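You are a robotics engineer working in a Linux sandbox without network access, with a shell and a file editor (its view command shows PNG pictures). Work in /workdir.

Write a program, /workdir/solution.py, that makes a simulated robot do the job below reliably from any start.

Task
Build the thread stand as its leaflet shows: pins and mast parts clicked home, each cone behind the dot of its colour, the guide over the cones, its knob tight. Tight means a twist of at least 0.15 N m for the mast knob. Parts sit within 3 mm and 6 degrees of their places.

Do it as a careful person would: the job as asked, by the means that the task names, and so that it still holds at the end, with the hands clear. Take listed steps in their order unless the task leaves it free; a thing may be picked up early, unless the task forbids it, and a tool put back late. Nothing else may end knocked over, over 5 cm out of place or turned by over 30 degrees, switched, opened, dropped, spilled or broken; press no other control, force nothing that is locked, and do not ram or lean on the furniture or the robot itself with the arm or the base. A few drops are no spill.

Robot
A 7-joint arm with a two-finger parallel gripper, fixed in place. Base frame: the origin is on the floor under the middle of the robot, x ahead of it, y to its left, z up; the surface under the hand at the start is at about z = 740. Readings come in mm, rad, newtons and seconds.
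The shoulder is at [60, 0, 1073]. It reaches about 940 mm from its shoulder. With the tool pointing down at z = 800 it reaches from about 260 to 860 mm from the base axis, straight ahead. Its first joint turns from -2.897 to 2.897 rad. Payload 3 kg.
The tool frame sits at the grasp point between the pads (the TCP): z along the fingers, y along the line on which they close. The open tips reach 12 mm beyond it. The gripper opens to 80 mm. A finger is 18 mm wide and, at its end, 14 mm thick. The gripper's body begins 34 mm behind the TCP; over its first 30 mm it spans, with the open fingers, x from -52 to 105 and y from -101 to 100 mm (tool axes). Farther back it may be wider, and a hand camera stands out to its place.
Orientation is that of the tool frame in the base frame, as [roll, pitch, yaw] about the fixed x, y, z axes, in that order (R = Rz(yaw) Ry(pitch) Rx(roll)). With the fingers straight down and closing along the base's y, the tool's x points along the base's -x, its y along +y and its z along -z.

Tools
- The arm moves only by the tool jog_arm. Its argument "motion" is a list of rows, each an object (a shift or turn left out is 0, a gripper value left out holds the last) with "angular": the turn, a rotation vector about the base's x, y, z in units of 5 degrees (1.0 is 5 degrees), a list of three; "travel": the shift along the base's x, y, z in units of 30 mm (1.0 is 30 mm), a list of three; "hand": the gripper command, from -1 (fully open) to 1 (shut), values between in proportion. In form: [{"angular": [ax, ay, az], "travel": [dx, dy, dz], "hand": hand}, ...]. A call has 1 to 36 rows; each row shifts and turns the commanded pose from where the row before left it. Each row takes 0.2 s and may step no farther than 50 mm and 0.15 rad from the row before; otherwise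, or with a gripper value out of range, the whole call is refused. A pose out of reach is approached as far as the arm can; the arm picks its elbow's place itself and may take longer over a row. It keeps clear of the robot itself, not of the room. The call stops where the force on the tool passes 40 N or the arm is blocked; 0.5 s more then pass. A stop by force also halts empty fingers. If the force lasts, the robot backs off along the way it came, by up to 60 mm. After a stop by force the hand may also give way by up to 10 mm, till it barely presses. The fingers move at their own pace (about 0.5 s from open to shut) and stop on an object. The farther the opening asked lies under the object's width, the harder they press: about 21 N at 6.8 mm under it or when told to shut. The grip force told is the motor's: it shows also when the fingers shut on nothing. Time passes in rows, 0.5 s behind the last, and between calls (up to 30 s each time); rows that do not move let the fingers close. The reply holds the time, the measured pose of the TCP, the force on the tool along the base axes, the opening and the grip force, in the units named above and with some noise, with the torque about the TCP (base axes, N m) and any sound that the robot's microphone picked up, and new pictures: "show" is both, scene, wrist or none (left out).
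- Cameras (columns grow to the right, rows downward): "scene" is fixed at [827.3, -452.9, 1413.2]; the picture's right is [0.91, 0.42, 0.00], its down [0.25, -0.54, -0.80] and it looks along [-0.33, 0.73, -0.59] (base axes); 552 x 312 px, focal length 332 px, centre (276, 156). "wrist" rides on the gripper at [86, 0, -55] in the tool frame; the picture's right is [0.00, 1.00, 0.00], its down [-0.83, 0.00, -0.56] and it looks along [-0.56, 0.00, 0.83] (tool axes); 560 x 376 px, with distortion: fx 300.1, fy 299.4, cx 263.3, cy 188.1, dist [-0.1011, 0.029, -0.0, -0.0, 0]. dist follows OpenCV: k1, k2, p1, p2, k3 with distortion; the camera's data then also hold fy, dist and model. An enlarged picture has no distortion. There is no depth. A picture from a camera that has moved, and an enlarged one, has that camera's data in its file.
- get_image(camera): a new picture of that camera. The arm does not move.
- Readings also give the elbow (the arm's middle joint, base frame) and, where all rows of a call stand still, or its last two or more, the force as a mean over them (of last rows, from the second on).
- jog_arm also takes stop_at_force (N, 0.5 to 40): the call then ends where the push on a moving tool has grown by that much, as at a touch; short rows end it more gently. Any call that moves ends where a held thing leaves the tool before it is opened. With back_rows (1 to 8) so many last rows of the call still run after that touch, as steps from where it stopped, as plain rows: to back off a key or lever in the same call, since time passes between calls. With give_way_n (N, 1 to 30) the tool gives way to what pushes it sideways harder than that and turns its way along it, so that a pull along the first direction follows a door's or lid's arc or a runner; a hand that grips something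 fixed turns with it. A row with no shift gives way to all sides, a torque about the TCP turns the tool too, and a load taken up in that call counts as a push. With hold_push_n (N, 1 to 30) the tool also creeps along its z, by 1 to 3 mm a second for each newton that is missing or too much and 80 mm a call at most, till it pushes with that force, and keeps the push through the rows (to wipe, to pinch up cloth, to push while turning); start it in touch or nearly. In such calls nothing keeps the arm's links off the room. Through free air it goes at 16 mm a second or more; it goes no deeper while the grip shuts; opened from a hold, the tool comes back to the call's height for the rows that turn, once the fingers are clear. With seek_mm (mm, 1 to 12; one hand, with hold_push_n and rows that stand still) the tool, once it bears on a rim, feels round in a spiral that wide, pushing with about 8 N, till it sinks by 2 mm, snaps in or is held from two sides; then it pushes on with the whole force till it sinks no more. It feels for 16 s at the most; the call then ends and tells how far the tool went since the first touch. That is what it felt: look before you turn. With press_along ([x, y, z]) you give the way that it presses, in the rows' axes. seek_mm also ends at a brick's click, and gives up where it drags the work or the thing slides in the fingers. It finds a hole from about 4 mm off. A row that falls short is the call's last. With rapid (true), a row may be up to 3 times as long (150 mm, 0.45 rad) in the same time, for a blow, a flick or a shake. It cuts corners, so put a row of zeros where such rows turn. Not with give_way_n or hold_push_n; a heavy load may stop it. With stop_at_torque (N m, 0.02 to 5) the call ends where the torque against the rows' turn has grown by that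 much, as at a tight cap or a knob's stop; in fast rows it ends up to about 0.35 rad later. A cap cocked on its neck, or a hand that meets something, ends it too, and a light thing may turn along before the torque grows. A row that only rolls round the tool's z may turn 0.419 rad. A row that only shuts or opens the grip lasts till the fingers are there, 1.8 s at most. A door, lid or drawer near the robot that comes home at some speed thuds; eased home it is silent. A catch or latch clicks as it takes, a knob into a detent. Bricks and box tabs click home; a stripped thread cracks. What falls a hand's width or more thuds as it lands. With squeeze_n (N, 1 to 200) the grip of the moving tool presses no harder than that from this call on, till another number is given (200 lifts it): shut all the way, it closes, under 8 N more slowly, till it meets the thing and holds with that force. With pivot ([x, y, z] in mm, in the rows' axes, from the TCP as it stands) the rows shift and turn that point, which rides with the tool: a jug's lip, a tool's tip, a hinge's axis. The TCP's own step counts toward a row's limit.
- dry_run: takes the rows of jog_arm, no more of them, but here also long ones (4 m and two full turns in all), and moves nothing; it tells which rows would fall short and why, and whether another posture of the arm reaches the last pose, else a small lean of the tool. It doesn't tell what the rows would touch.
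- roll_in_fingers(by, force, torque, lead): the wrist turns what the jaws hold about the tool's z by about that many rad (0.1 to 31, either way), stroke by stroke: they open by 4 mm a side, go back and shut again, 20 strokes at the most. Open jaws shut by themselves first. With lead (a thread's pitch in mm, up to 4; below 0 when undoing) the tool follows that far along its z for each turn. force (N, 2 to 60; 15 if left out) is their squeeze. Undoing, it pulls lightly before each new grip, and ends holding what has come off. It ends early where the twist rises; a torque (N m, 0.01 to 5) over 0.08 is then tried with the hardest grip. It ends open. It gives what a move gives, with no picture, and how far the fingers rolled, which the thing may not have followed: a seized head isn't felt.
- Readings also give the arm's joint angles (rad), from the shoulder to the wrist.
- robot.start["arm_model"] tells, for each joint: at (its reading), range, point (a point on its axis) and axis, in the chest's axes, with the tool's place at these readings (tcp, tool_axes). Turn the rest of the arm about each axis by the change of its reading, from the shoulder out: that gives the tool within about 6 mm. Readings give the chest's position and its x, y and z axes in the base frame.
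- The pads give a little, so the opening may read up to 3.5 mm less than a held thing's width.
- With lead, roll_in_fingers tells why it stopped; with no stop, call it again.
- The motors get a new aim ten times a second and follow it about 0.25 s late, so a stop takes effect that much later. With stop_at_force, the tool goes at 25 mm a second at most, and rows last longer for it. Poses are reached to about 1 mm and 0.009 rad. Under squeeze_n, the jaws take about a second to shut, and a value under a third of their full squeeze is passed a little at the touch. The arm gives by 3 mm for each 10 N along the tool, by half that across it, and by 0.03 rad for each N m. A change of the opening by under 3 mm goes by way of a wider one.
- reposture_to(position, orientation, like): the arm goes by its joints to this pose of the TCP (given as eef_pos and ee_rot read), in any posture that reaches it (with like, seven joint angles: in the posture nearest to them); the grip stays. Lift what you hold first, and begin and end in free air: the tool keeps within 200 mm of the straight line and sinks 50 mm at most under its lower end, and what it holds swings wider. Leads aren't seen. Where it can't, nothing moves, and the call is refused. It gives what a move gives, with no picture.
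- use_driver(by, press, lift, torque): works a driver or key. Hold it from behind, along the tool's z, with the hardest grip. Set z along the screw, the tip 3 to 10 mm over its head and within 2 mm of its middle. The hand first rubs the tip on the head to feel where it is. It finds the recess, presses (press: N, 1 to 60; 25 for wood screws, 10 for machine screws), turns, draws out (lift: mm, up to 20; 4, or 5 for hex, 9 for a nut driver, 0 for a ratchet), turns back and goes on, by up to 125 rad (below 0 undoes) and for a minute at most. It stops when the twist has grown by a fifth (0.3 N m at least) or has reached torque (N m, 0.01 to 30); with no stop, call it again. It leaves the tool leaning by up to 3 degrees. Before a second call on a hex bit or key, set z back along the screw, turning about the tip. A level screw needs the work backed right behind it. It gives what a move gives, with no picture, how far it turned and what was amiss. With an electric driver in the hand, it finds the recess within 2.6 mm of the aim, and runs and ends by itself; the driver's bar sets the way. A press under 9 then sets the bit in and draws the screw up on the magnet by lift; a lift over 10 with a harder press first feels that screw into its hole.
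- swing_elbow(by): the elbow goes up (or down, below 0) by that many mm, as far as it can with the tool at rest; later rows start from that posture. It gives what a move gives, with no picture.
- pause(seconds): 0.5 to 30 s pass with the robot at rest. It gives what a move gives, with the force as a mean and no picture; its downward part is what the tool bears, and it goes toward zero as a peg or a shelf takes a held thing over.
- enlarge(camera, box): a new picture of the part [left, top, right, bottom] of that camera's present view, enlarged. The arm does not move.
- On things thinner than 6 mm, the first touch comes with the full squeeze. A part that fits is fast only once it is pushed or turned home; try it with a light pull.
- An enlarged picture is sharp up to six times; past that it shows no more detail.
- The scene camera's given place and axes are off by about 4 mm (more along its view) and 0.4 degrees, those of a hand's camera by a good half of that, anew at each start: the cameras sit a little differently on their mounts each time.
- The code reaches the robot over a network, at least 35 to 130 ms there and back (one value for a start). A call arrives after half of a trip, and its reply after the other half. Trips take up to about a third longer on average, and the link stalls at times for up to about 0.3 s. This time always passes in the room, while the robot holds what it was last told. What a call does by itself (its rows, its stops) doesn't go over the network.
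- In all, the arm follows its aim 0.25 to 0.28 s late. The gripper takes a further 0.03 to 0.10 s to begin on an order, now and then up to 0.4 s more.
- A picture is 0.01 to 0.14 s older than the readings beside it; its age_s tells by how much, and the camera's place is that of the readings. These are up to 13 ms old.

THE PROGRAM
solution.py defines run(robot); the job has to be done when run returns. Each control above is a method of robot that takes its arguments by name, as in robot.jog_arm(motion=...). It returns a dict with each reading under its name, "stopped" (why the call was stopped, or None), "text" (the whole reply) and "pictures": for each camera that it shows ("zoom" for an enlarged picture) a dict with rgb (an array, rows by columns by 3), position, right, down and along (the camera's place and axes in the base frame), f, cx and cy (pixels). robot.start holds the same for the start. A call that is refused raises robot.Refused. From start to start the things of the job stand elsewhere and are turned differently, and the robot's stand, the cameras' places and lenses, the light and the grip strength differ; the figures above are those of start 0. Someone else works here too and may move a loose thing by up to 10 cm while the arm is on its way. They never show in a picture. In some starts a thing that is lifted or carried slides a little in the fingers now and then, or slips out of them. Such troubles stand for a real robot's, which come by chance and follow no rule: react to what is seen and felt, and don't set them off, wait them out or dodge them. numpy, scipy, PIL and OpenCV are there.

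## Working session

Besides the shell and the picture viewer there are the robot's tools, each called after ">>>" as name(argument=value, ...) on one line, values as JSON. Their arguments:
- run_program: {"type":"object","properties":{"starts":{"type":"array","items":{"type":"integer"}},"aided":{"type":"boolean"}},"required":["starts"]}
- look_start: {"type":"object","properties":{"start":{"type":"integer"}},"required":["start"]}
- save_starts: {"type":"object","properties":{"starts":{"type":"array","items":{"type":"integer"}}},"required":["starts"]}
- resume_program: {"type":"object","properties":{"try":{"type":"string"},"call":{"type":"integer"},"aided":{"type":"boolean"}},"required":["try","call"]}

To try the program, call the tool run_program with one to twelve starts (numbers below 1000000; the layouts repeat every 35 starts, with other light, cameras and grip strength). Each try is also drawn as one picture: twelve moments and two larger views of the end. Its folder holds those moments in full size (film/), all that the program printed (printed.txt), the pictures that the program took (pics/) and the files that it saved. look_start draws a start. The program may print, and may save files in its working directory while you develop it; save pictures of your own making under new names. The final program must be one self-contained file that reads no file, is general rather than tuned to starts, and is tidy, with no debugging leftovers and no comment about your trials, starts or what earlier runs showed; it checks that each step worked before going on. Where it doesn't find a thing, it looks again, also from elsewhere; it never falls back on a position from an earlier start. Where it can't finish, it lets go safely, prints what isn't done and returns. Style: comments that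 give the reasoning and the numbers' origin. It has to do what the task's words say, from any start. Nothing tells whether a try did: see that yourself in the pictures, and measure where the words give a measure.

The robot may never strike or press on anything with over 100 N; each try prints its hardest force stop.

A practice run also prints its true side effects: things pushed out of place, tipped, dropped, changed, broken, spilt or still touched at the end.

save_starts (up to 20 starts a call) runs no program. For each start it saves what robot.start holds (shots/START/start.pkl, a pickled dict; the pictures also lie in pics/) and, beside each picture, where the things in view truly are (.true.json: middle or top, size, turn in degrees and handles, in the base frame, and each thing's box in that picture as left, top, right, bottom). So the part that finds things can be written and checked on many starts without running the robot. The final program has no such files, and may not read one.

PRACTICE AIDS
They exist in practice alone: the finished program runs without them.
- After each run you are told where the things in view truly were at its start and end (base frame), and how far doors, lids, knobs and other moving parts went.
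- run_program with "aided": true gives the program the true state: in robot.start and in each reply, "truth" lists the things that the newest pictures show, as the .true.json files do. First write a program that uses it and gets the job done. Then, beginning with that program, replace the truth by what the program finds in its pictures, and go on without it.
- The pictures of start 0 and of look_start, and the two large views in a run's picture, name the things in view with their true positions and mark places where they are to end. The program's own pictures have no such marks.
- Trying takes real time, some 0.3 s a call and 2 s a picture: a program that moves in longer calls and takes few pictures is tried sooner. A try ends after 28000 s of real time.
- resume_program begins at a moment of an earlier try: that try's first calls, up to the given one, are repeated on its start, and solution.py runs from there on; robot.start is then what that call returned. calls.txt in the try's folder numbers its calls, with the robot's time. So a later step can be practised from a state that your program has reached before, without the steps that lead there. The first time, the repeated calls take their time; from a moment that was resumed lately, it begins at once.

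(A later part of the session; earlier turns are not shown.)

>>> run_program(starts=[1,2,6,7], aided=true)

```text
start 1: the program ran to its end; ended at 1173 s after 542 calls; force stops 0; side effects: cone mast on the floor; picture: runs/023_start1/film.png
truly, at the start (base frame, mm): cone holder middle [633.0, 60.0, 766.0], turned -55.0 degrees; yellow thread cone middle [342.0, 424.0, 786.0], turned -45.0 degrees; spool cap middle [493.0, 466.0, 752.0], turned 96.0 degrees; cone holder middle [767.0, -60.0, 764.0], turned -65.0 degrees; green thread cone middle [339.0, 548.0, 786.0], turned -45.0 degrees; spool cap middle [245.0, 405.0, 755.0], turned 10.0 degrees; cone holder middle [546.0, 24.0, 766.0], turned -160.0 degrees; red thread cone middle [402.0, 484.0, 786.0], turned -45.0 degrees; spool cap middle [448.0, 683.0, 746.0], turned -115.0 degrees; cone holder middle [625.0, -89.0, 766.0], turned -81.0 degrees; blue thread cone middle [254.0, 487.0, 786.0], turned -54.0 degrees; spool cap middle [152.0, 474.0, 753.0], turned 70.0 degrees; thread guide middle [423.0, 151.0, 756.0], turned 169.0 degrees; spool pin middle [719.0, 186.0, 810.0], turned -45.0 degrees; spool pin middle [754.0, 151.0, 810.0], turned -45.0 degrees; spool pin middle [790.0, 115.0, 810.0], turned -45.0 degrees
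truly, at the end (base frame, mm): cone holder middle [633.0, 60.0, 766.0], turned -55.0 degrees; yellow thread cone middle [342.0, 424.0, 786.0], turned -45.0 degrees; spool cap middle [493.0, 467.0, 752.0], turned 96.0 degrees; cone holder middle [767.0, -60.0, 764.0], turned -65.0 degrees; green thread cone middle [339.0, 548.0, 786.0], turned -45.0 degrees; spool cap middle [245.0, 405.0, 755.0], turned 10.0 degrees; cone holder middle [546.0, 24.0, 766.0], turned -160.0 degrees; red thread cone middle [402.0, 484.0, 786.0], turned -45.0 degrees; spool cap middle [448.0, 683.0, 746.0], turned -115.0 degrees; cone holder middle [625.0, -89.0, 766.0], turned -81.0 degrees; blue thread cone middle [254.0, 487.0, 786.0], turned -54.0 degrees; spool cap middle [151.0, 474.0, 753.0], turned 70.0 degrees; thread guide middle [423.0, 151.0, 756.0], turned 169.0 degrees; spool pin middle [455.0, 345.0, 816.0], turned -14.0 degrees; spool pin middle [502.0, 298.0, 817.0], turned 111.0 degrees; spool pin middle [790.0, 115.0, 810.0], turned -45.0 degrees
 was
pin: it can't be taken where it is
pin: there is no place to put it down
black mast: the held thing left the tool
black mast: it is not where it was
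black mast: none is found that can be taken
black mast: it is not where it was
CRASH Traceback (most recent call last):
  File "solution.py", line 2246, in run
    try: _run(_Robot(robot))
         ~~~~^^^^^^^^^^^^^^^
  File "solution.py", line 2102, in run
    job.build()
    ~~~~~~~~~^^
  File "solution.py", line 2240, in _b
    for k in ONLY: self.fit(self.steps[k])
                   ~~~~~~~~^^^^^^^^^^^^^^^
  File "solution.py", line 2206, in _f
    print('==',_DROP['step'],step.part.name,step.dot,'cpu %.0f'%_time.process_time()); r=_fit(self,step)
                                                                                         ~~~~^^^^^^^^^^^
  File "solution.py", line 1973, in fit
    if not self.persist(step.part, attempt, 14):
           ~~~~~~~~~~~~^^^^^^^^^^^^^^^^^^^^^^^^
  File "solution.py", line 1935, in persist
    if attempt():
       ~~~~~~~^^
  File "solution.py", line 1958, in attempt
    self.fetch(thing, seat, grasp)
    ~~~~~~~~~~^^^^^^^^^^^^^^^^^^^^
  File "solution.py", line 1657, in fetch
    grasp = self.aim(thing, seat, grasp)
  File "solution.py", line 1639, in aim
    bench.go_see(carry(thing.T, thing.shape.core), 270, 64, [thing.middle - arm.camera(backed(grasp.T)).eye])
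    ~~~~~~~~~~~~^^^^^^^^^^^^^^^^^^^^^^^^^^^^^^^^^^^^^^^^^^^^^^^^^^^^^^^^^^^^^^^^^^^^^^^^^^^^^^^^^^^^^^^^^^^^^
  File "solution.py", line 1392, in go_see
    return self.travel(T, opening)
           ~~~~~~~~~~~^^^^^^^^^^^^
  File "solution.py", line 1370, in travel
    self.arm.move(*way, opening=opening, step=step if len(way) == 1 else 45.0)
    ~~~~~~~~~~~~~^^^^^^^^^^^^^^^^^^^^^^^^^^^^^^^^^^^^^^^^^^^^^^^^^^^^^^^^^^^^^
  File "solution.py", line 644, in move
    stopped = self.follow(poses, **options)
  File "solution.py", line 635, in follow
    if self.jog(rows[first:first + 36], **options)["stopped"]:
       ~~~~~~~~^^^^^^^^^^^^^^^^^^^^^^^^^^^^^^^^^^^
  File "solution.py", line 2233, in _j
    return _jog(self,rows,**k)
  File "solution.py", line 616, in jog
    return self.note(self.robot.jog_arm(motion=rows, **options))
                     ~~~~~~~~~~~~~~~~~~^^^^^^^^^^^^^^^^^^^^^^^^
  File "solution.py", line 2195, in g
    if _time.process_time()>CPU_LIMIT: raise RuntimeError('dev cpu limit')
                                       ^^^^^^^^^^^^^^^^^^^^^^^^^^^^^^^^^^^
RuntimeError: dev cpu limit

start 2: the program ran to its end; ended at 854 s after 488 calls; force stops 1, the hardest at 40 N; side effects: none; picture: runs/023_start2/film.png
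truly, at the start (base frame, mm): cone holder middle [586.0, 91.0, 766.0], turned -70.0 degrees; yellow thread cone middle [307.0, 601.0, 786.0], turned -45.0 degrees; spool cap middle [247.0, 765.0, 755.0], turned 22.0 degrees; cone holder middle [571.0, 257.0, 766.0], turned -71.0 degrees; green thread cone middle [303.0, 725.0, 786.0], turned -45.0 degrees; cone holder middle [726.0, 103.0, 763.0], turned 136.0 degrees; red thread cone middle [377.0, 670.0, 786.0], turned -66.0 degrees; spool cap middle [313.0, 334.0, 750.0], turned -78.0 degrees; cone holder middle [825.0, 189.0, 762.0], turned -19.0 degrees; blue thread cone middle [243.0, 665.0, 786.0], turned -45.0 degrees; spool cap middle [366.0, 768.0, 746.0], turned -158.0 degrees; thread guide middle [397.0, 359.0, 756.0], turned -45.0 degrees; spool pin middle [684.0, 363.0, 810.0], turned -45.0 degrees; spool pin middle [719.0, 328.0, 810.0], turned -45.0 degrees; spool pin middle [754.0, 292.0, 810.0], turned -45.0 degrees; spool pin middle [790.0, 257.0, 810.0], turned -45.0 degrees
truly, at the end (base frame, mm): cone holder middle [586.0, 91.0, 766.0], turned -70.0 degrees; yellow thread cone middle [307.0, 601.0, 786.0], turned -45.0 degrees; spool cap middle [247.0, 765.0, 755.0], turned 22.0 degrees; cone holder middle [571.0, 257.0, 766.0], turned -71.0 degrees; green thread cone middle [303.0, 725.0, 786.0], turned -45.0 degrees; cone holder middle [726.0, 103.0, 763.0], turned 136.0 degrees; red thread cone middle [378.0, 670.0, 786.0], turned -66.0 degrees; spool cap middle [313.0, 334.0, 750.0], turned -78.0 degrees; cone holder middle [826.0, 189.0, 762.0], turned -19.0 degrees; blue thread cone middle [243.0, 665.0, 786.0], turned -45.0 degrees; spool cap middle [366.0, 768.0, 746.0],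 turned -158.0 degrees; thread guide middle [397.0, 359.0, 756.0], turned -45.0 degrees; spool pin middle [422.0, 522.0, 816.0], turned -25.0 degrees; spool pin middle [644.0, 151.0, 754.0], turned -180.0 degrees; spool pin middle [468.0, 475.0, 816.0], turned -23.0 degrees; spool pin middle [790.0, 257.0, 810.0], turned -45.0 degrees
pin: the held thing left the tool
pin: there is no place to put it down
pin: it can't be taken where it is
black mast: the held thing left the tool
mast extension: the held thing left the tool
mast extension: none is found that can be taken
mast extension: none is found that can be taken
mast extension: none is found that can be taken
mast extension: none is found that can be taken
mast extension: none is found that can be taken
mast extension: none is found that can be taken
mast extension: none is found that can be taken
mast extension: none is found that can be taken
mast extension: none is found that can be taken
mast extension: none is found that can be taken
mast extension: none is found that can be taken
mast extension: none is found that can be taken
mast extension: none is found that can be taken
Not done: the mast extension could not be seated. Still to be fitted:

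start 6: the program ran to its end; ended at 904 s after 499 calls; force stops 0; side effects: none; picture: runs/023_start6/film.png
truly, at the start (base frame, mm): cone holder middle [465.0, 101.0, 766.0], turned 179.0 degrees; yellow thread cone middle [255.0, 499.0, 786.0], turned 50.0 degrees; spool cap middle [123.0, 532.0, 755.0], turned -164.0 degrees; cone holder middle [850.0, 187.0, 757.0], turned 178.0 degrees; green thread cone middle [252.0, 608.0, 786.0], turned -177.0 degrees; spool cap middle [176.0, 460.0, 755.0], turned -45.0 degrees; cone holder middle [794.0, 31.0, 757.0], turned -129.0 degrees; red thread cone middle [332.0, 555.0, 786.0], turned -45.0 degrees; spool cap middle [146.0, 597.0, 755.0], turned 167.0 degrees; cone holder middle [611.0, -78.0, 764.0], turned 167.0 degrees; blue thread cone middle [199.0, 550.0, 786.0], turned 150.0 degrees; spool cap middle [335.0, 479.0, 755.0], turned -37.0 degrees; thread guide middle [340.0, 248.0, 756.0], turned -48.0 degrees; spool pin middle [648.0, 257.0, 810.0], turned -45.0 degrees; spool pin middle [684.0, 221.0, 810.0], turned -45.0 degrees; spool pin middle [719.0, 186.0, 810.0], turned -45.0 degrees
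truly, at the end (base frame, mm): cone holder middle [465.0, 101.0, 766.0], turned 179.0 degrees; yellow thread cone middle [255.0, 499.0, 786.0], turned 50.0 degrees; spool cap middle [123.0, 532.0, 755.0], turned -164.0 degrees; cone holder middle [850.0, 187.0, 757.0], turned 178.0 degrees; green thread cone middle [252.0, 608.0, 786.0], turned -177.0 degrees; spool cap middle [176.0, 460.0, 755.0], turned -45.0 degrees; cone holder middle [794.0, 31.0, 757.0], turned -129.0 degrees; red thread cone middle [332.0, 555.0, 786.0], turned -45.0 degrees; spool cap middle [146.0, 597.0, 755.0], turned 167.0 degrees; cone holder middle [611.0, -78.0, 764.0], turned 167.0 degrees; blue thread cone middle [199.0, 550.0, 786.0], turned 150.0 degrees; spool cap middle [335.0, 479.0, 755.0], turned -37.0 degrees; thread guide middle [340.0, 248.0, 756.0], turned -48.0 degrees; spool pin middle [384.0, 415.0, 816.0], turned -15.0 degrees; spool pin middle [431.0, 368.0, 816.0], turned -175.0 degrees; spool pin middle [719.0, 186.0, 810.0], turned -45.0 degrees
pin: the held thing left the tool
black mast: the held thing left the tool
black mast: none is found that can be taken
black mast: none is found that can be taken
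black mast: none is found that can be taken
black mast: none is found that can be taken
black mast: none is found that can be taken
black mast: none is found that can be taken
black mast: none is found that can be taken
black mast: none is found that can be taken
black mast: it is not where it was
black mast: none is found that can be taken
black mast: none is found that can be taken
black mast: none is found that can be taken
black mast: none is found that can be taken
Not done: the black mast could not be seated. Still to be fitted: pin,

start 7: the program ran to its end; ended at 567 s after 377 calls; force stops 0; side effects: none; picture: runs/023_start7/film.png
truly, at the start (base frame, mm): cone holder middle [728.0, 89.0, 766.0], turned -165.0 degrees; yellow thread cone middle [307.0, 530.0, 786.0], turned -45.0 degrees; spool cap middle [38.0, 546.0, 746.0], turned 175.0 degrees; cone holder middle [592.0, -5.0, 765.0], turned -173.0 degrees; green thread cone middle [303.0, 654.0, 786.0], turned -45.0 degrees; spool cap middle [489.0, 541.0, 752.0], turned 102.0 degrees; cone holder middle [530.0, 77.0, 766.0], turned -91.0 degrees; red thread cone middle [367.0, 591.0, 786.0], turned -45.0 degrees; spool cap middle [141.0, 540.0, 755.0], turned -116.0 degrees; cone holder middle [695.0, 350.0, 762.0], turned -47.0 degrees; blue thread cone middle [230.0, 582.0, 786.0], turned -85.0 degrees; spool cap middle [218.0, 749.0, 746.0], turned -118.0 degrees; thread guide middle [397.0, 288.0, 756.0], turned -45.0 degrees; spool pin middle [684.0, 292.0, 810.0], turned -45.0 degrees; spool pin middle [719.0, 257.0, 810.0], turned -45.0 degrees; spool pin middle [754.0, 221.0, 810.0], turned -45.0 degrees
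truly, at the end (base frame, mm): cone holder middle [728.0, 89.0, 766.0], turned -165.0 degrees; yellow thread cone middle [307.0, 530.0, 786.0], turned -45.0 degrees; spool cap middle [38.0, 546.0, 746.0], turned 175.0 degrees; cone holder middle [592.0, -5.0, 764.0], turned -173.0 degrees; green thread cone middle [303.0, 654.0, 786.0], turned -45.0 degrees; spool cap middle [489.0, 541.0, 752.0], turned 102.0 degrees; cone holder middle [530.0, 77.0, 766.0], turned -91.0 degrees; red thread cone middle [367.0, 591.0, 786.0], turned -45.0 degrees; spool cap middle [141.0, 540.0, 755.0], turned -116.0 degrees; cone holder middle [695.0, 350.0, 762.0], turned -47.0 degrees; blue thread cone middle [230.0, 582.0, 786.0], turned -85.0 degrees; spool cap middle [218.0, 749.0, 746.0], turned -118.0 degrees; thread guide middle [397.0, 288.0, 756.0], turned -45.0 degrees; spool pin middle [419.0, 451.0, 816.0], turned -19.0 degrees; spool pin middle [466.0, 404.0, 817.0], turned -66.0 degrees; spool pin middle [755.0, 222.0, 810.0], turned -45.0 degrees
pin: the held thing left the tool
pin: there is no place to put it down
black mast: the held thing left the tool
mast extension: the held thing left the tool
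The thread stand is built.
```

```bash
cd /workdir; f(){ grep -vE "plan [0-9]+ .* NONE|target|discover [0-4] " runs/023_start$1/trace.txt | awk '/DEV DROP/{p=1} p' | sed -E 's/stopped in row [0-9]+: //; s/the force on the tool changed by as much as was asked; the commanded pose now lies on the row.s line, as far along as the tool got/TOUCH/' | cut -c1-165; }; f 1 | grep -vE "plan [0-9]+ (pin|black mast) 0.0  PLATE" | head -100
```

```text
  [100 152s] DEV DROP row 1 of 7 [212.3  62.1 147.5]
pin: the held thing left the tool
  [112 172s] discover 23 pin True 1/1 [(152, 84, -15, 91)] [70, 69, 68, 33] 86s
  [112 172s] plan 24 pin 0  None roll 23 tilt 11 side -1 pitch 80 open 23 0.4s
  [112 172s] plan 31 pin 0.0  BOARD roll 96 tilt 15 side 0 pitch -75 open 23 2.7s
  [112 172s] plan 32 pin 0  BOARD roll 23 tilt 11 side -1 pitch 80 open 23 0.5s
  [115 206s] locate 33 PIN 1 q0.74 [153.5  23.9 -16.4] d [ 2.5 -1.1 -2.8] tilt 88.4 TRUE [ 0.2 -0.6 -1.6] 90 -44.0 y46
  [115 206s] plan 34 pin 0.0  BOARD roll 25 tilt 9 side 2 pitch 80 open 23 0.5s
  [118 212s] locate 35 PIN 1 q0.82 [153.3  22.3 -18.6] d [-1.2 -1.  -2.2] tilt 88.1 TRUE [0.8 1.  0.3] 90 -44.0 y45
  [118 212s] locate 36 PIN 2 q0.81 [153.4  23.9 -16.3] d [1.2 1.  2.3] tilt 90.0 TRUE [-0.3 -0.1  0.1] 90 -44.0 y46
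  [118 212s] plan 37 pin 0.0  BOARD roll 25 tilt 12 side 6 pitch 80 open 23 0.4s
  [128 224s] held 38 q74/74 foot [95.9 -0.4 22. ] d [ 0.5 -0.3 -0.2] turn 0.1 w7.9 TRUE [-0.8  0.6 -0. ] 90 -44.0 y46
  [130 232s] SHORT row 1 [0.0, 0.65, -0.14, 1.88, 0.42, 0.68, 1.12]
  [131 233s] ! jog_arm TOUCH  at [678.5 -59.7 762.6] F [-0.6  0.2  1.4] w 7.9 
  [133 238s] plan 39 pin 0  None roll -84 tilt 0 side -0 pitch 90 open 23 0.3s
  [133 238s] plan 41 pin 0  BOARD roll 96 tilt 10 side 0 pitch -80 open 23 1.6s
  [136 243s] locate 42 PIN 1 q0.57 [ 363.7 -145.9  -17.8] d [  -1.  -119.7   -7.9] tilt 86.5 TRUE [-0.3 -0.9 -1.2] 90 180.0 y90
pin: it can't be taken where it is
  [139 250s] plan 45 pin 0  None roll 94 tilt 12 side 1 pitch 75 open 23 0.3s
  [139 250s] plan 52 pin 0.0  BOARD roll 96 tilt 15 side 0 pitch -75 open 23 1.5s
  [139 250s] plan 53 pin 0  BOARD roll 94 tilt 12 side 1 pitch 75 open 23 0.3s
  [142 260s] locate 54 PIN 1 q0.64 [277.7 -59.  -17.6] d [  0.6 122.3   0.2] tilt 88.8 TRUE [-0.2 -0.3  1. ] 90 180.0 y-90
  [142 260s] plan 55 pin 0.0  BOARD roll -85 tilt 15 side -5 pitch 75 open 23 0.4s
  [145 263s] locate 56 PIN 1 q0.66 [279.5 -60.7 -11.4] d [ 0.  -2.6  6.1] tilt 94.5 TRUE [-0.5  2.1  1. ] 90 180.0 y-90
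  [145 263s] locate 57 PIN 2 q0.66 [281.4 -62.7 -13.7] d [ 0.  -2.7 -2.3] tilt 93.8 TRUE [-0.2  4.8  2.6] 90 180.0 y-90
  [145 263s] plan 58 pin 0.0  BOARD roll -85 tilt 6 side -6 pitch 95 open 23 0.5s
  [148 267s] locate 59 PIN 1 q0.72 [277.7 -58.8 -16.9] d [ 0.1  2.7 -5.4] tilt 89.7 TRUE [-0.4 -0.5  1.4] 90 180.0 y-90
  [148 267s] locate 60 PIN 2 q0.67 [277.7 -58.9 -18.1] d [-0.1 -0.2 -1.2] tilt 89.2 TRUE [-0.3 -0.3  2.1] 90 180.0 y-90
  [148 267s] plan 61 pin 0.0  BOARD roll -85 tilt 5 side 5 pitch 90 open 23 0.4s
  [151 270s] locate 62 PIN 1 q0.59 [ 353.3 -135.   -14.9] d [  -0.3 -107.3    3.2] tilt 91.6 TRUE [ -0.5 -16.    1.4] 90 180.0 y90
  [151 270s] locate 63 PIN 2 q0.56 [ 346.1 -126.2  -16.6] d [ 1.1 11.4 -1.7] tilt 90.5 TRUE [ -0.7 -27.4   1.9] 90 180.0 y91
  [151 270s] plan 64 pin 0.0  BOARD roll -87 tilt 7 side -2 pitch -85 open 23 0.7s
  [161 284s] press 2 {'rows': 6} snap foot [ 327.  -108.4   -6.4] F [ 0.2 -0.3  2.8] 
  [165 288s] held 65 q54/54 foot [-35.5   0.2  17.9] d [ 0.8 -0.2  5.4] turn 0.2 w7.9 TRUE [-16.6  -0.2  -4.3] 90 180.0 y90
  [167 296s] ! jog_arm TOUCH  at [679.6   2.6 763.2] F [-0.9  0.1 -1.7] w 7.9 
  [169 301s] plan 66 pin 0  None roll -84 tilt 0 side -0 pitch 90 open 23 0.3s
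  [169 301s] plan 68 pin 0  BOARD roll 96 tilt 15 side 0 pitch -75 open 23 1.2s
  [172 306s] locate 69 PIN 1 q0.32 [290.4 -75.1  -7.5] d [ -2.8 -17.9   8.4] tilt 97.4 TRUE [-0.4 36.5 -0.8] 90 0.0 y-87
pin: it is not where it was
  [184 326s] discover 70 pin True 1/1 [(459, -2, 32, 4)] [56, 56, 56, 53] 28s
  [184 326s] plan 71 pin 0  PLATE roll -100 tilt 4 side 1 pitch 0 open 23 0.2s
  [187 358s] locate 72 PIN 1 q0.27 [466.1  -0.7 -29.2] d [ 3.3 -7.5 -0.2] tilt 0.0
pin: it is not where it was
  [199 376s] discover 73 pin True 1/1 [(310, -90, -16, 90)] [73, 71, 28, 26] 14s
  [199 376s] plan 74 pin 0  None roll -91 tilt 35 side -0 pitch 55 open 23 0.3s
  [199 376s] plan 76 pin 0  BOARD roll 90 tilt 25 side 0 pitch -65 open 23 1.2s
  [202 394s] locate 77 PIN 1 q0.57 [265.9 -45.8 -17.1] d [-0.1  0.6 -1.7] tilt 89.3 TRUE [-0.6 -0.9  0.1] 90 0.0 y-90
  [202 394s] plan 78 pin 0.0  BOARD roll 93 tilt 11 side 6 pitch -80 open 23 0.6s
  [205 402s] locate 79 PIN 1 q0.79 [ 354.4 -133.1  -15.6] d [   0.8 -124.2    1.5] tilt 90.5 TRUE [-0.8  0.3 -0.1] 90 0.0 y90
  [205 402s] locate 80 PIN 2 q0.70 [ 354.2 -133.1  -17.5] d [-0.1  0.1 -2. ] tilt 89.8 TRUE [-0.8  0.3  1.1] 90 0.0 y90
pin: it can't be taken where it is
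  [208 407s] plan 83 pin 0  None roll 90 tilt 6 side -6 pitch 90 open 23 0.2s
  [208 407s] plan 90 pin 0.0  BOARD roll 96 tilt 15 side 0 pitch -75 open 23 1.2s
  [208 407s] plan 91 pin 0  BOARD roll 90 tilt 6 side -6 pitch 90 open 23 0.3s
  [210 414s] SHORT row 1 [-0.39, 0.48, 0.4, 1.88, -0.28, 0.7, -2.98]
  [212 416s] locate 92 PIN 1 q0.92 [ 353.9 -133.7  -17.6] d [-0.6 -0.2 -0.1] tilt 89.1 TRUE [-0.7  0.5  0.4] 90 0.0 y90
  [212 416s] plan 93 pin 0.0  BOARD roll 91 tilt 2 side -2 pitch 90 open 23 0.6s
  [215 421s] locate 94 PIN 1 q0.70 [267.6 -47.2 -18.1] d [  0.2 122.2  -0.5] tilt 89.6 TRUE [-1.   1.3  1.5] 90 0.0 y-90
  [215 421s] locate 95 PIN 2 q0.80 [ 354.3 -133.   -15.9] d [   0.6 -121.9    2.2] tilt 90.4 TRUE [-0.9  0.2  0.1] 90 0.0 y90
  [215 421s] plan 96 pin 0.0  BOARD roll -86 tilt 6 side -5 pitch 85 open 23 0.3s
  [217 430s] SHORT row 1 [0.18, 0.66, -0.29, 1.82, 0.34, 0.8, 1.25]
  [219 432s] locate 97 PIN 1 q0.74 [ 352.6 -131.7  -14.6] d [   0.3 -119.8    3.5] tilt 92.0 TRUE [-0.5 -1.8  0.5] 90 0.0 y90
  [219 432s] locate 98 PIN 2 q0.87 [ 353.9 -133.3  -17.1] d [-0.2 -2.  -2.5] tilt 90.1 TRUE [-0.4  0.2  1. ] 90 0.0 y90
  [219 432s] plan 99 pin 0.0  BOARD roll 89 tilt 9 side -3 pitch 100 open 23 0.4s
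  [222 442s] locate 100 PIN 1 q0.67 [ 354.5 -132.6  -19. ] d [ 0.7 -2.  -4.4] tilt 88.8 TRUE [-1.1  0.1  1.5] 90 0.0 y91
  [222 442s] locate 101 PIN 2 q0.79 [ 354.8 -132.2  -14.9] d [0.5 0.1 4.1] tilt 90.9 TRUE [-1.2  0.1 -0.4] 90 0.0 y91
  [222 442s] plan 102 pin 0.0  BOARD roll -86 tilt 5 side -4 pitch -85 open 23 0.7s
  [238 468s] press 2 {'rows': 6} snap foot [ 328.2 -106.2   -5.9] F [-0.6  0.6  2.8] 
  [242 472s] held 103 q55/80 foot [-36.3   0.4  13.4] d [-0.   0.  -2.2] turn 3.4 w7.7 TRUE [-0.1 -0.3 -3. ] 90 1.0 y91
pin: there is no place to put it down
  [244 475s] plan 107 pin 0.0  BOARD roll 96 tilt 15 side 0 pitch -75 open 23 1.9s
  [244 475s] plan 114 pin 0.0  BOARD roll -40 tilt 30 side 0 pitch 60 open 23 2.1s
  [247 488s] ! jog_arm TOUCH  at [646.9 -20.9 763.7] F [-0.3  0.2 -0.8] w 7.8 
  [249 493s] plan 115 pin 0  None roll -39 tilt 5 side 0 pitch 85 open 23 0.5s
  [249 493s] plan 117 pin 0  BOARD roll -40 tilt 30 side 0 pitch 60 open 23 1.6s
  [252 498s] locate 118 PIN 1 q0.59 [ 262.  -122.5  -17. ] d [ 1.3  0.9 -1.1] tilt 88.8 TRUE [-0.8  0.6 -0.6] 90 -135.0 y-45
  [252 498s] plan 119 pin 0.0  BOARD roll -39 tilt 29 side 4 pitch 60 open 23 0.9s
  [255 507s] locate 120 PIN 1 q0.83 [ 260.5 -123.4  -19.4] d [-1.7  0.4 -2.4] tilt 87.1 TRUE [ 0.6 -0.2  0.1] 90 -135.0 y-45
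  [255 507s] locate 121 PIN 2 q0.76 [ 261.5 -123.6  -17.4] d [ 0.5 -0.9  2. ] tilt 89.6 TRUE [-0.2  0.6  0.6] 90 -135.0 y-44
  [255 507s] plan 122 pin 0.0  BOARD roll 142 tilt 15 side -3 pitch -75 open 23 1.1s
  [257 514s] SHORT row 1 [-0.49, 0.75, 0.38, 1.68, -0.09, 0.93, -2.5]
  [259 517s] locate 123 PIN 1 q0.94 [ 261.5 -123.7  -16.8] d [-0.  -0.   0.5] tilt 89.9 TRUE [-0.2  0.6  0.5] 90 -135.0 y-44
  [259 517s] locate 124 PIN 2 q0.80 [ 261.5 -123.7  -16.9] d [-0.1  0.  -0.1] tilt 89.8 TRUE [-0.1  0.6  0.5] 90 -135.0 y-44
  [259 517s] plan 125 pin 0.0  BOARD roll 142 tilt 9 side -7 pitch -85 open 23 1.2s
  [266 528s] press 2 {'rows': 6} snap foot [ 359.5 -123.4   -4.3] F [-1.3  0.8  4.4] 
  [270 531s] held 126 q66/78 foot [-96.6  -0.6  20. ] d [ 0.1 -1.2 -0.5] turn 0.2 w7.8 TRUE [-1.1  0.2  0.5] 90 -134.0 y-44
  [272 538s] ! jog_arm TOUCH  at [488.4  96.6 848.1] F [0.3 0.7 1.5] w 7.8 
  [274 543s] plan 127 pin 0  PLATE roll 33 tilt 0 side 0 pitch 0 open 23 0.2s
  [277 548s] locate 128 PIN 1 q0.68 [ 103.2 -163.5  -20.4] d [ 0.4  0.4 -0. ] tilt 0.0 TRUE [-0.2  0.8 -0.3] 0 95.0 y72
  [280 552s] locate 130 PIN 1 q0.69 [ 103.4 -163.6  -20.4] d [ 0.1 -0.1 -0. ] tilt 0.0 TRUE [-0.2  0.9 -0.3] 0 95.0 y104
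  [280 552s] locate 131 PIN 2 q0.70 [ 103.4 -163.5  -20.4] d [ 0.  0. -0.] tilt 0.0 TRUE [-0.3  0.9 -0.3] 0 95.0 y70
  [296 570s] held 133 q72/76 foot [  0.3   0.2 103.5] d [-0.3 -0.3  0.5] turn 0.2 w8.8 TRUE [ 0.5  0.1 -0.3] 0 95.0 y114
  [302 575s] held 134 q76/81 foot [  0.5  -0.1 103.8] d [ 0.2 -0.2  0.3] turn 0.1 w8.8 TRUE [ 1.1  0.5 -0.6] 1 110.0 y-32
  [306 578s] held 136 q66/72 foot [  0.3  -0.  103.2] d [-0.2  0.  -0.6] turn 0.1 w8.8 TRUE [ 1.  -0.1 -0.6] 0 111.0 y77
  [316 590s] press 4 {}  foot [-29.7  -0.8  -4. ] F [-0.5  0.3  1.4] 
  [317 590s] ! jog_arm None heard: snap at [504.  297.8 857.7] F [-1.8 -0.6 13.8] w 8.8 
  [317 593s] press 14 {} snap foot [-29.2   0.3 -14.7] F [-1.8 -0.6 13.8] 
== 16 black mast None cpu 190
  [319 597s] plan 138 black mast 0  PLATE roll -55 tilt 0 side 0 pitch 0 open 31 0.1s
  [322 601s] locate 139 MAST 1 q0.85 [242.9   8.1 -17.2] d [-0.1 -0.8 -0. ] tilt 0.0
```

```bash
cd /workdir; wc -l src/*; ls runs | tail -20; cat dev/hooks.py; cat /tmp/h1.py
```

```text
   179 src/a_geom.py
    74 src/b_parts.py
   257 src/c_view.py
   233 src/d_arm.py
   113 src/e_plate.py
    86 src/f_world.py
   235 src/g_find.py
   156 src/h_plan.py
   232 src/j_bench.py
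   542 src/k_job.py
  2107 total
018_start4
018_start8
019_start15
019_start16
019_start17
019_start18
020_start15
020_start18
021_start1
021_start2
021_start3
021_start5
022_start1
022_start2
022_start3
022_start5
023_start1
023_start2
023_start6
023_start7
# ---- development logging ----
import pickle, time as _time, traceback
_print=print; _TR=[]
def print(*a):
    if not _TR: _TR.append(open('trace.txt','w'))
    _print(*a,file=_TR[0],flush=True)
    if not str(a[0]).startswith(('  [','==')): _print(str(a[0])[:70],*a[1:])
_LOG=[]; _PICS={}; _JOB=[None]
np.set_printoptions(precision=1,suppress=True,linewidth=200)
def _pv(v):
    k=id(v.picture)
    if k not in _PICS:
        p=dict(v.picture); p['rgb']=cv2.imencode('.png',np.ascontiguousarray(v.rgb))[1]
        _PICS[k]=(len(_PICS),p,cv2.imencode('.png',v.clear)[1],v.picture)
    return dict(pic=_PICS[k][0],eye=v.eye,axes=v.axes,white=v.white,screen=[_pt(t) for t in v.screen])
def _name(sh):
    for n in 'PIN HOLDER CONE CAP MAST EXTENSION GUIDE KNOB PLATE BOARD LEAFLET PIN_RACK MAST_RACK'.split():
        if globals()[n] is sh: return n
    return sh.boxes[0]
def _pt(t): return (_name(t.shape),t.T.copy(),t.doubt,t.hue)
def _say(*a): print('  [%d %.0fs]'%(_N[0],_JOB[0].arm.reply['time']),*a)
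def _rel(p): return carry(np.linalg.inv(_JOB[0].bench.frame),p)
_VERB=False; _TRUTH=[]; _JOINTS=[]; CPU_LIMIT=900
def _true(shape,middle):
    if not _TRUTH: return None
    key={'pin':'pin','cone holder':'holder','cone':'thread cone','cap':'cap','black mast':'black mast','mast extension':'extension','guide':'guide','knob':'knob'}[shape.name]
    c=[t for n,tr in _TRUTH[-2:][::-1] if n>=_N[0]-1 for t in tr if key in t['name']]
    if not c: return None
    t=min(c,key=lambda t:round(np.linalg.norm(t['centre']-middle)/3))
    return t if np.linalg.norm(t['centre']-middle)<40 else None
_N=[0]; _Q=[0]
_refine=refine
def refine(shape,T,views,slack,**k):
    r=_refine(shape,T,views,slack,**k); _Q.append(r[1])
    if slack[2]==0.05:
        _LOG.append(dict(k='target',n=_N[0],shape=_name(shape),T0=T.copy(),T=r[0],q=r[1],views=[_pv(v) for v in views]))
        _say('target',len(_LOG)-1,_name(shape),r[0][:3,3]-T[:3,3],'q%.2f'%r[1])
    return r
_locate=locate
_QUIET=[0]
def locate(thing,views,*a,**k):
    T,q=_locate(thing,views,*a,**k)
    if _QUIET[0]: _QUIET.append(q); return T,q
    _LOG.append(dict(k='locate',n=_N[0],shape=_name(thing.shape),T0=thing.T.copy(),T=T,q=q,views=[_pv(v) for v in views]))
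    _say('locate',len(_LOG)-1,_name(thing.shape),len(views),'q%.2f'%q,_rel(T[:3,3]),'d',T[:3,3]-thing.T[:3,3],'tilt %.1f'%angle(T[:3,2],Z),*_vs(thing.shape,T,np.eye(3)))
    return T,q
def _vs(shape,T,R):
    m=carry(T,shape.middle); t=_true(shape,m); _LOG[-1]['true']=t
    return () if t is None else ('TRUE',(t['centre']-m)@R,t['tilt'],t.get('yaw'),'y%.0f'%bearing(T[:3,2]))
_held=held
def held(load,tool,views):
    _Q[:]=[0]; T=_held(load,tool,views)
    _LOG.append(dict(k='held',n=_N[0],shape=_name(load.shape),T0=load.T.copy(),T=T,tool=tool.copy(),q=list(_Q),views=[_pv(v) for v in views]))
    _say('held',len(_LOG)-1,'q%d/%d'%(100*_Q[1],100*max(_Q)),*(('NONE',) if T is None else ('foot',T[:3,3],'d',T[:3,3]-load.T[:3,3],'turn %.1f'%angle(T[:3,2],load.T[:3,2]))),'w%.1f'%_JOB[0].arm.opening,*_vs(load.shape,tool@(load.T if T is None else T),tool[:3,:3]))
    return T
_discover=discover
def discover(part,views,spots,floors,known,count,toppled=False,phantoms=()):
    t=_time.time(); kn=[_pt(x) for x in known]; _QUIET[:]=[1]; r=_discover(part,views,spots,floors,known,count,toppled,phantoms); qs=sorted(_QUIET[1:])[::-1][:count+3]; _QUIET[:]=[0]
    if count>0:
        _LOG.append(dict(k='discover',n=_N[0],shape=_name(part),views=[_pv(v) for v in views],spots=spots,floors=[_pt(x) for x in floors],known=kn,count=count,toppled=toppled,found=[_pt(x) for x in r]))
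        _say('discover',len(_LOG)-1,part.name,toppled,'%d/%d'%(len(r),count),[(*_rel(x.middle).round().astype(int).tolist(),round(angle(x.T[:3,2],Z))) for x in r],[round(100*q) for q in qs],'%.0fs'%(_time.time()-t))
    return r
_plan_grasp=plan_grasp
def plan_grasp(thing,seat,floors,others,roll,avoid=(),least=0.0,awkward=False):
    t=_time.time(); r=_plan_grasp(thing,seat,floors,others,roll,avoid,least,awkward)
    if r and _DROP['step']<0 and thing.doubt and seat and seat.on.shape is not HOLDER and seat.on.shape is not BOARD: return r
    _LOG.append(dict(k='plan',n=_N[0],thing=_pt(thing),seat=seat and (_pt(seat.on),seat.offset,seat.depth,seat.push,seat.fall),floors=[_pt(x) for x in floors],others=[_pt(x) for x in others],roll=roll,r=r and (r.T,r.opening),least=least,awkward=awkward))
    _say('plan',len(_LOG)-1,thing.shape.name,least,'AWK' if awkward else '',seat and _name(seat.on.shape),*(('NONE',) if not r else ('roll %.0f tilt %.0f side %.0f pitch %.0f open %.0f'%(wrist_roll(r.T),angle(r.T[:3,2],-Z),90-angle(r.T[:3,1],Z),r.way[1],r.opening),)),'%.1fs'%(_time.time()-t))
    return r
_press=Arm.press
def _p(self,force,**k):
    _press(self,force,**k); L=_JOB[0].bench.load
    _say('press',force,k,'snap' if self.snapped else '','foot',_rel((self.T@L.T if L else self.T)[:3,3]),'F',np.array(self.reply['wrist_force']),self.reply['stopped'] or '')
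Arm.press=_p
class _Robot:
    def __init__(s,r): s._r=r; s.start=r.start; s.Refused=r.Refused
    def __getattr__(s,n):
        f=getattr(s._r,n)
        def g(**k):
            r=f(**k); _N[0]+=1
            t=r.get('text','')
            if r.get('truth') and n in ('enlarge','get_image'): _TRUTH.append((_N[0],r['truth']))
            if 'joint angles' in r: _JOINTS.append((_N[0],r['eef_pos'],r['ee_rot'],r['joint angles']))
            if n in ('swing_elbow','reposture_to') and _VERB: _say(n,'%.1fs'%(r['time']-_JOB[0].arm.reply['time']),np.array(r['eef_pos'])-_JOB[0].arm.place,np.round(_JOINTS[-2][3],2).tolist(),np.round(r['joint angles'],2).tolist())
            if 'out of reach' in t: _say('SHORT',t[t.find('out of reach')+48:].split('\n')[0][:150],np.round(r['joint angles'],2).tolist())
            if _time.process_time()>CPU_LIMIT: raise RuntimeError('dev cpu limit')
            if r.get('stopped') or 'heard' in t or n=='roll_in_fingers':
                _say('!',n,r.get('stopped'),t[t.find('heard'):][:60].split('\n')[0] if 'heard' in t else '','at',np.array(r.get('eef_pos',[])),'F',np.array(r.get('wrist_force',[])),'w',r.get('grip_width'),r.get('fingers rolled',''))
            return r
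        return g
_init=Job.__init__
def _i(self,robot): _init(self,robot); _JOB[0]=self
Job.__init__=_i
_fit=Job.fit
def _f(self,step):
    _DROP['step']=self.steps.index(step)
    print('==',_DROP['step'],step.part.name,step.dot,'cpu %.0f'%_time.process_time()); r=_fit(self,step)
    if STOP_AFTER and len(self.bench.built)>=STOP_AFTER: raise Trouble('dev stop')
    return r
_skew=Job.skew
def _s(self,g):
    r=_skew(self,g); _say('skew %.1f'%r,'q%.2f'%max(_Q[-4:]),[(t['yaw'],t['tilt']) for n,x in _TRUTH[-1:] for t in x if 'guide' in t['name']]); return r
Job.skew=_s
_DROP={'step':-1,'done':set(),'armed':False}
DROPS=()
_line_up=Job.line_up
def _l(self,seat):
    _DROP['armed']=_DROP['step'] in DROPS and _DROP['step'] not in _DROP['done']
    return _line_up(self,seat)
Job.line_up=_l
_jog=Arm.jog
def _j(self,rows,**k):
    if _DROP['armed'] and len(rows)>2:
        _DROP['armed']=False; _DROP['done'].add(_DROP['step'])
        rng=np.random.default_rng(int(abs(self.place).sum()*100))
        n=int(rng.integers(1,max(2,int(len(rows)*DROP_SHARE))))
        _jog(self,rows[:n],**k)
        if DROP_TILT:
            w=turn(Z,rng.uniform(0,360))@X*DROP_TILT/20
            _jog(self,[{'angular':list(w),'travel':[0,0,.2]}]*4)
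        _jog(self,[{'hand':1-(self.opening+8)/40}]); _jog(self,[{'hand':1}])
        _say('DEV DROP row',n,'of',len(rows),_rel(self.place))
        self.reply=dict(self.reply,stopped='the held thing left the tool'); return self.reply
    return _jog(self,rows,**k)
Arm.jog=_j
DROP_SHARE=0.8; DROP_TILT=0; ONLY=()
_build=Job.build
def _b(self):
    if not ONLY: return _build(self)
    self.bench.survey(); self.steps=self.leaflet()
    for k in ONLY: self.fit(self.steps[k])
Job.build=_b
Job.fit=_f
STOP_AFTER=0
_run=run
def run(robot):
    try: _run(_Robot(robot))
    except Exception: print('CRASH',traceback.format_exc())
    j=_JOB[0]
    pickle.dump(dict(joints=_JOINTS,truth=_TRUTH,frame=j.bench.frame,log=_LOG,pics={i:(p,c) for i,p,c,_ in _PICS.values()},mount=j.arm.mount,plate=j.bench.plate and j.bench.plate.T,things=[_pt(t) for t in j.bench.things()]),open('log.pkl','wb'))
ONLY=(0,1,16,17); DROPS=(1,16,17); DROP_TILT=28; CPU_LIMIT=650
```

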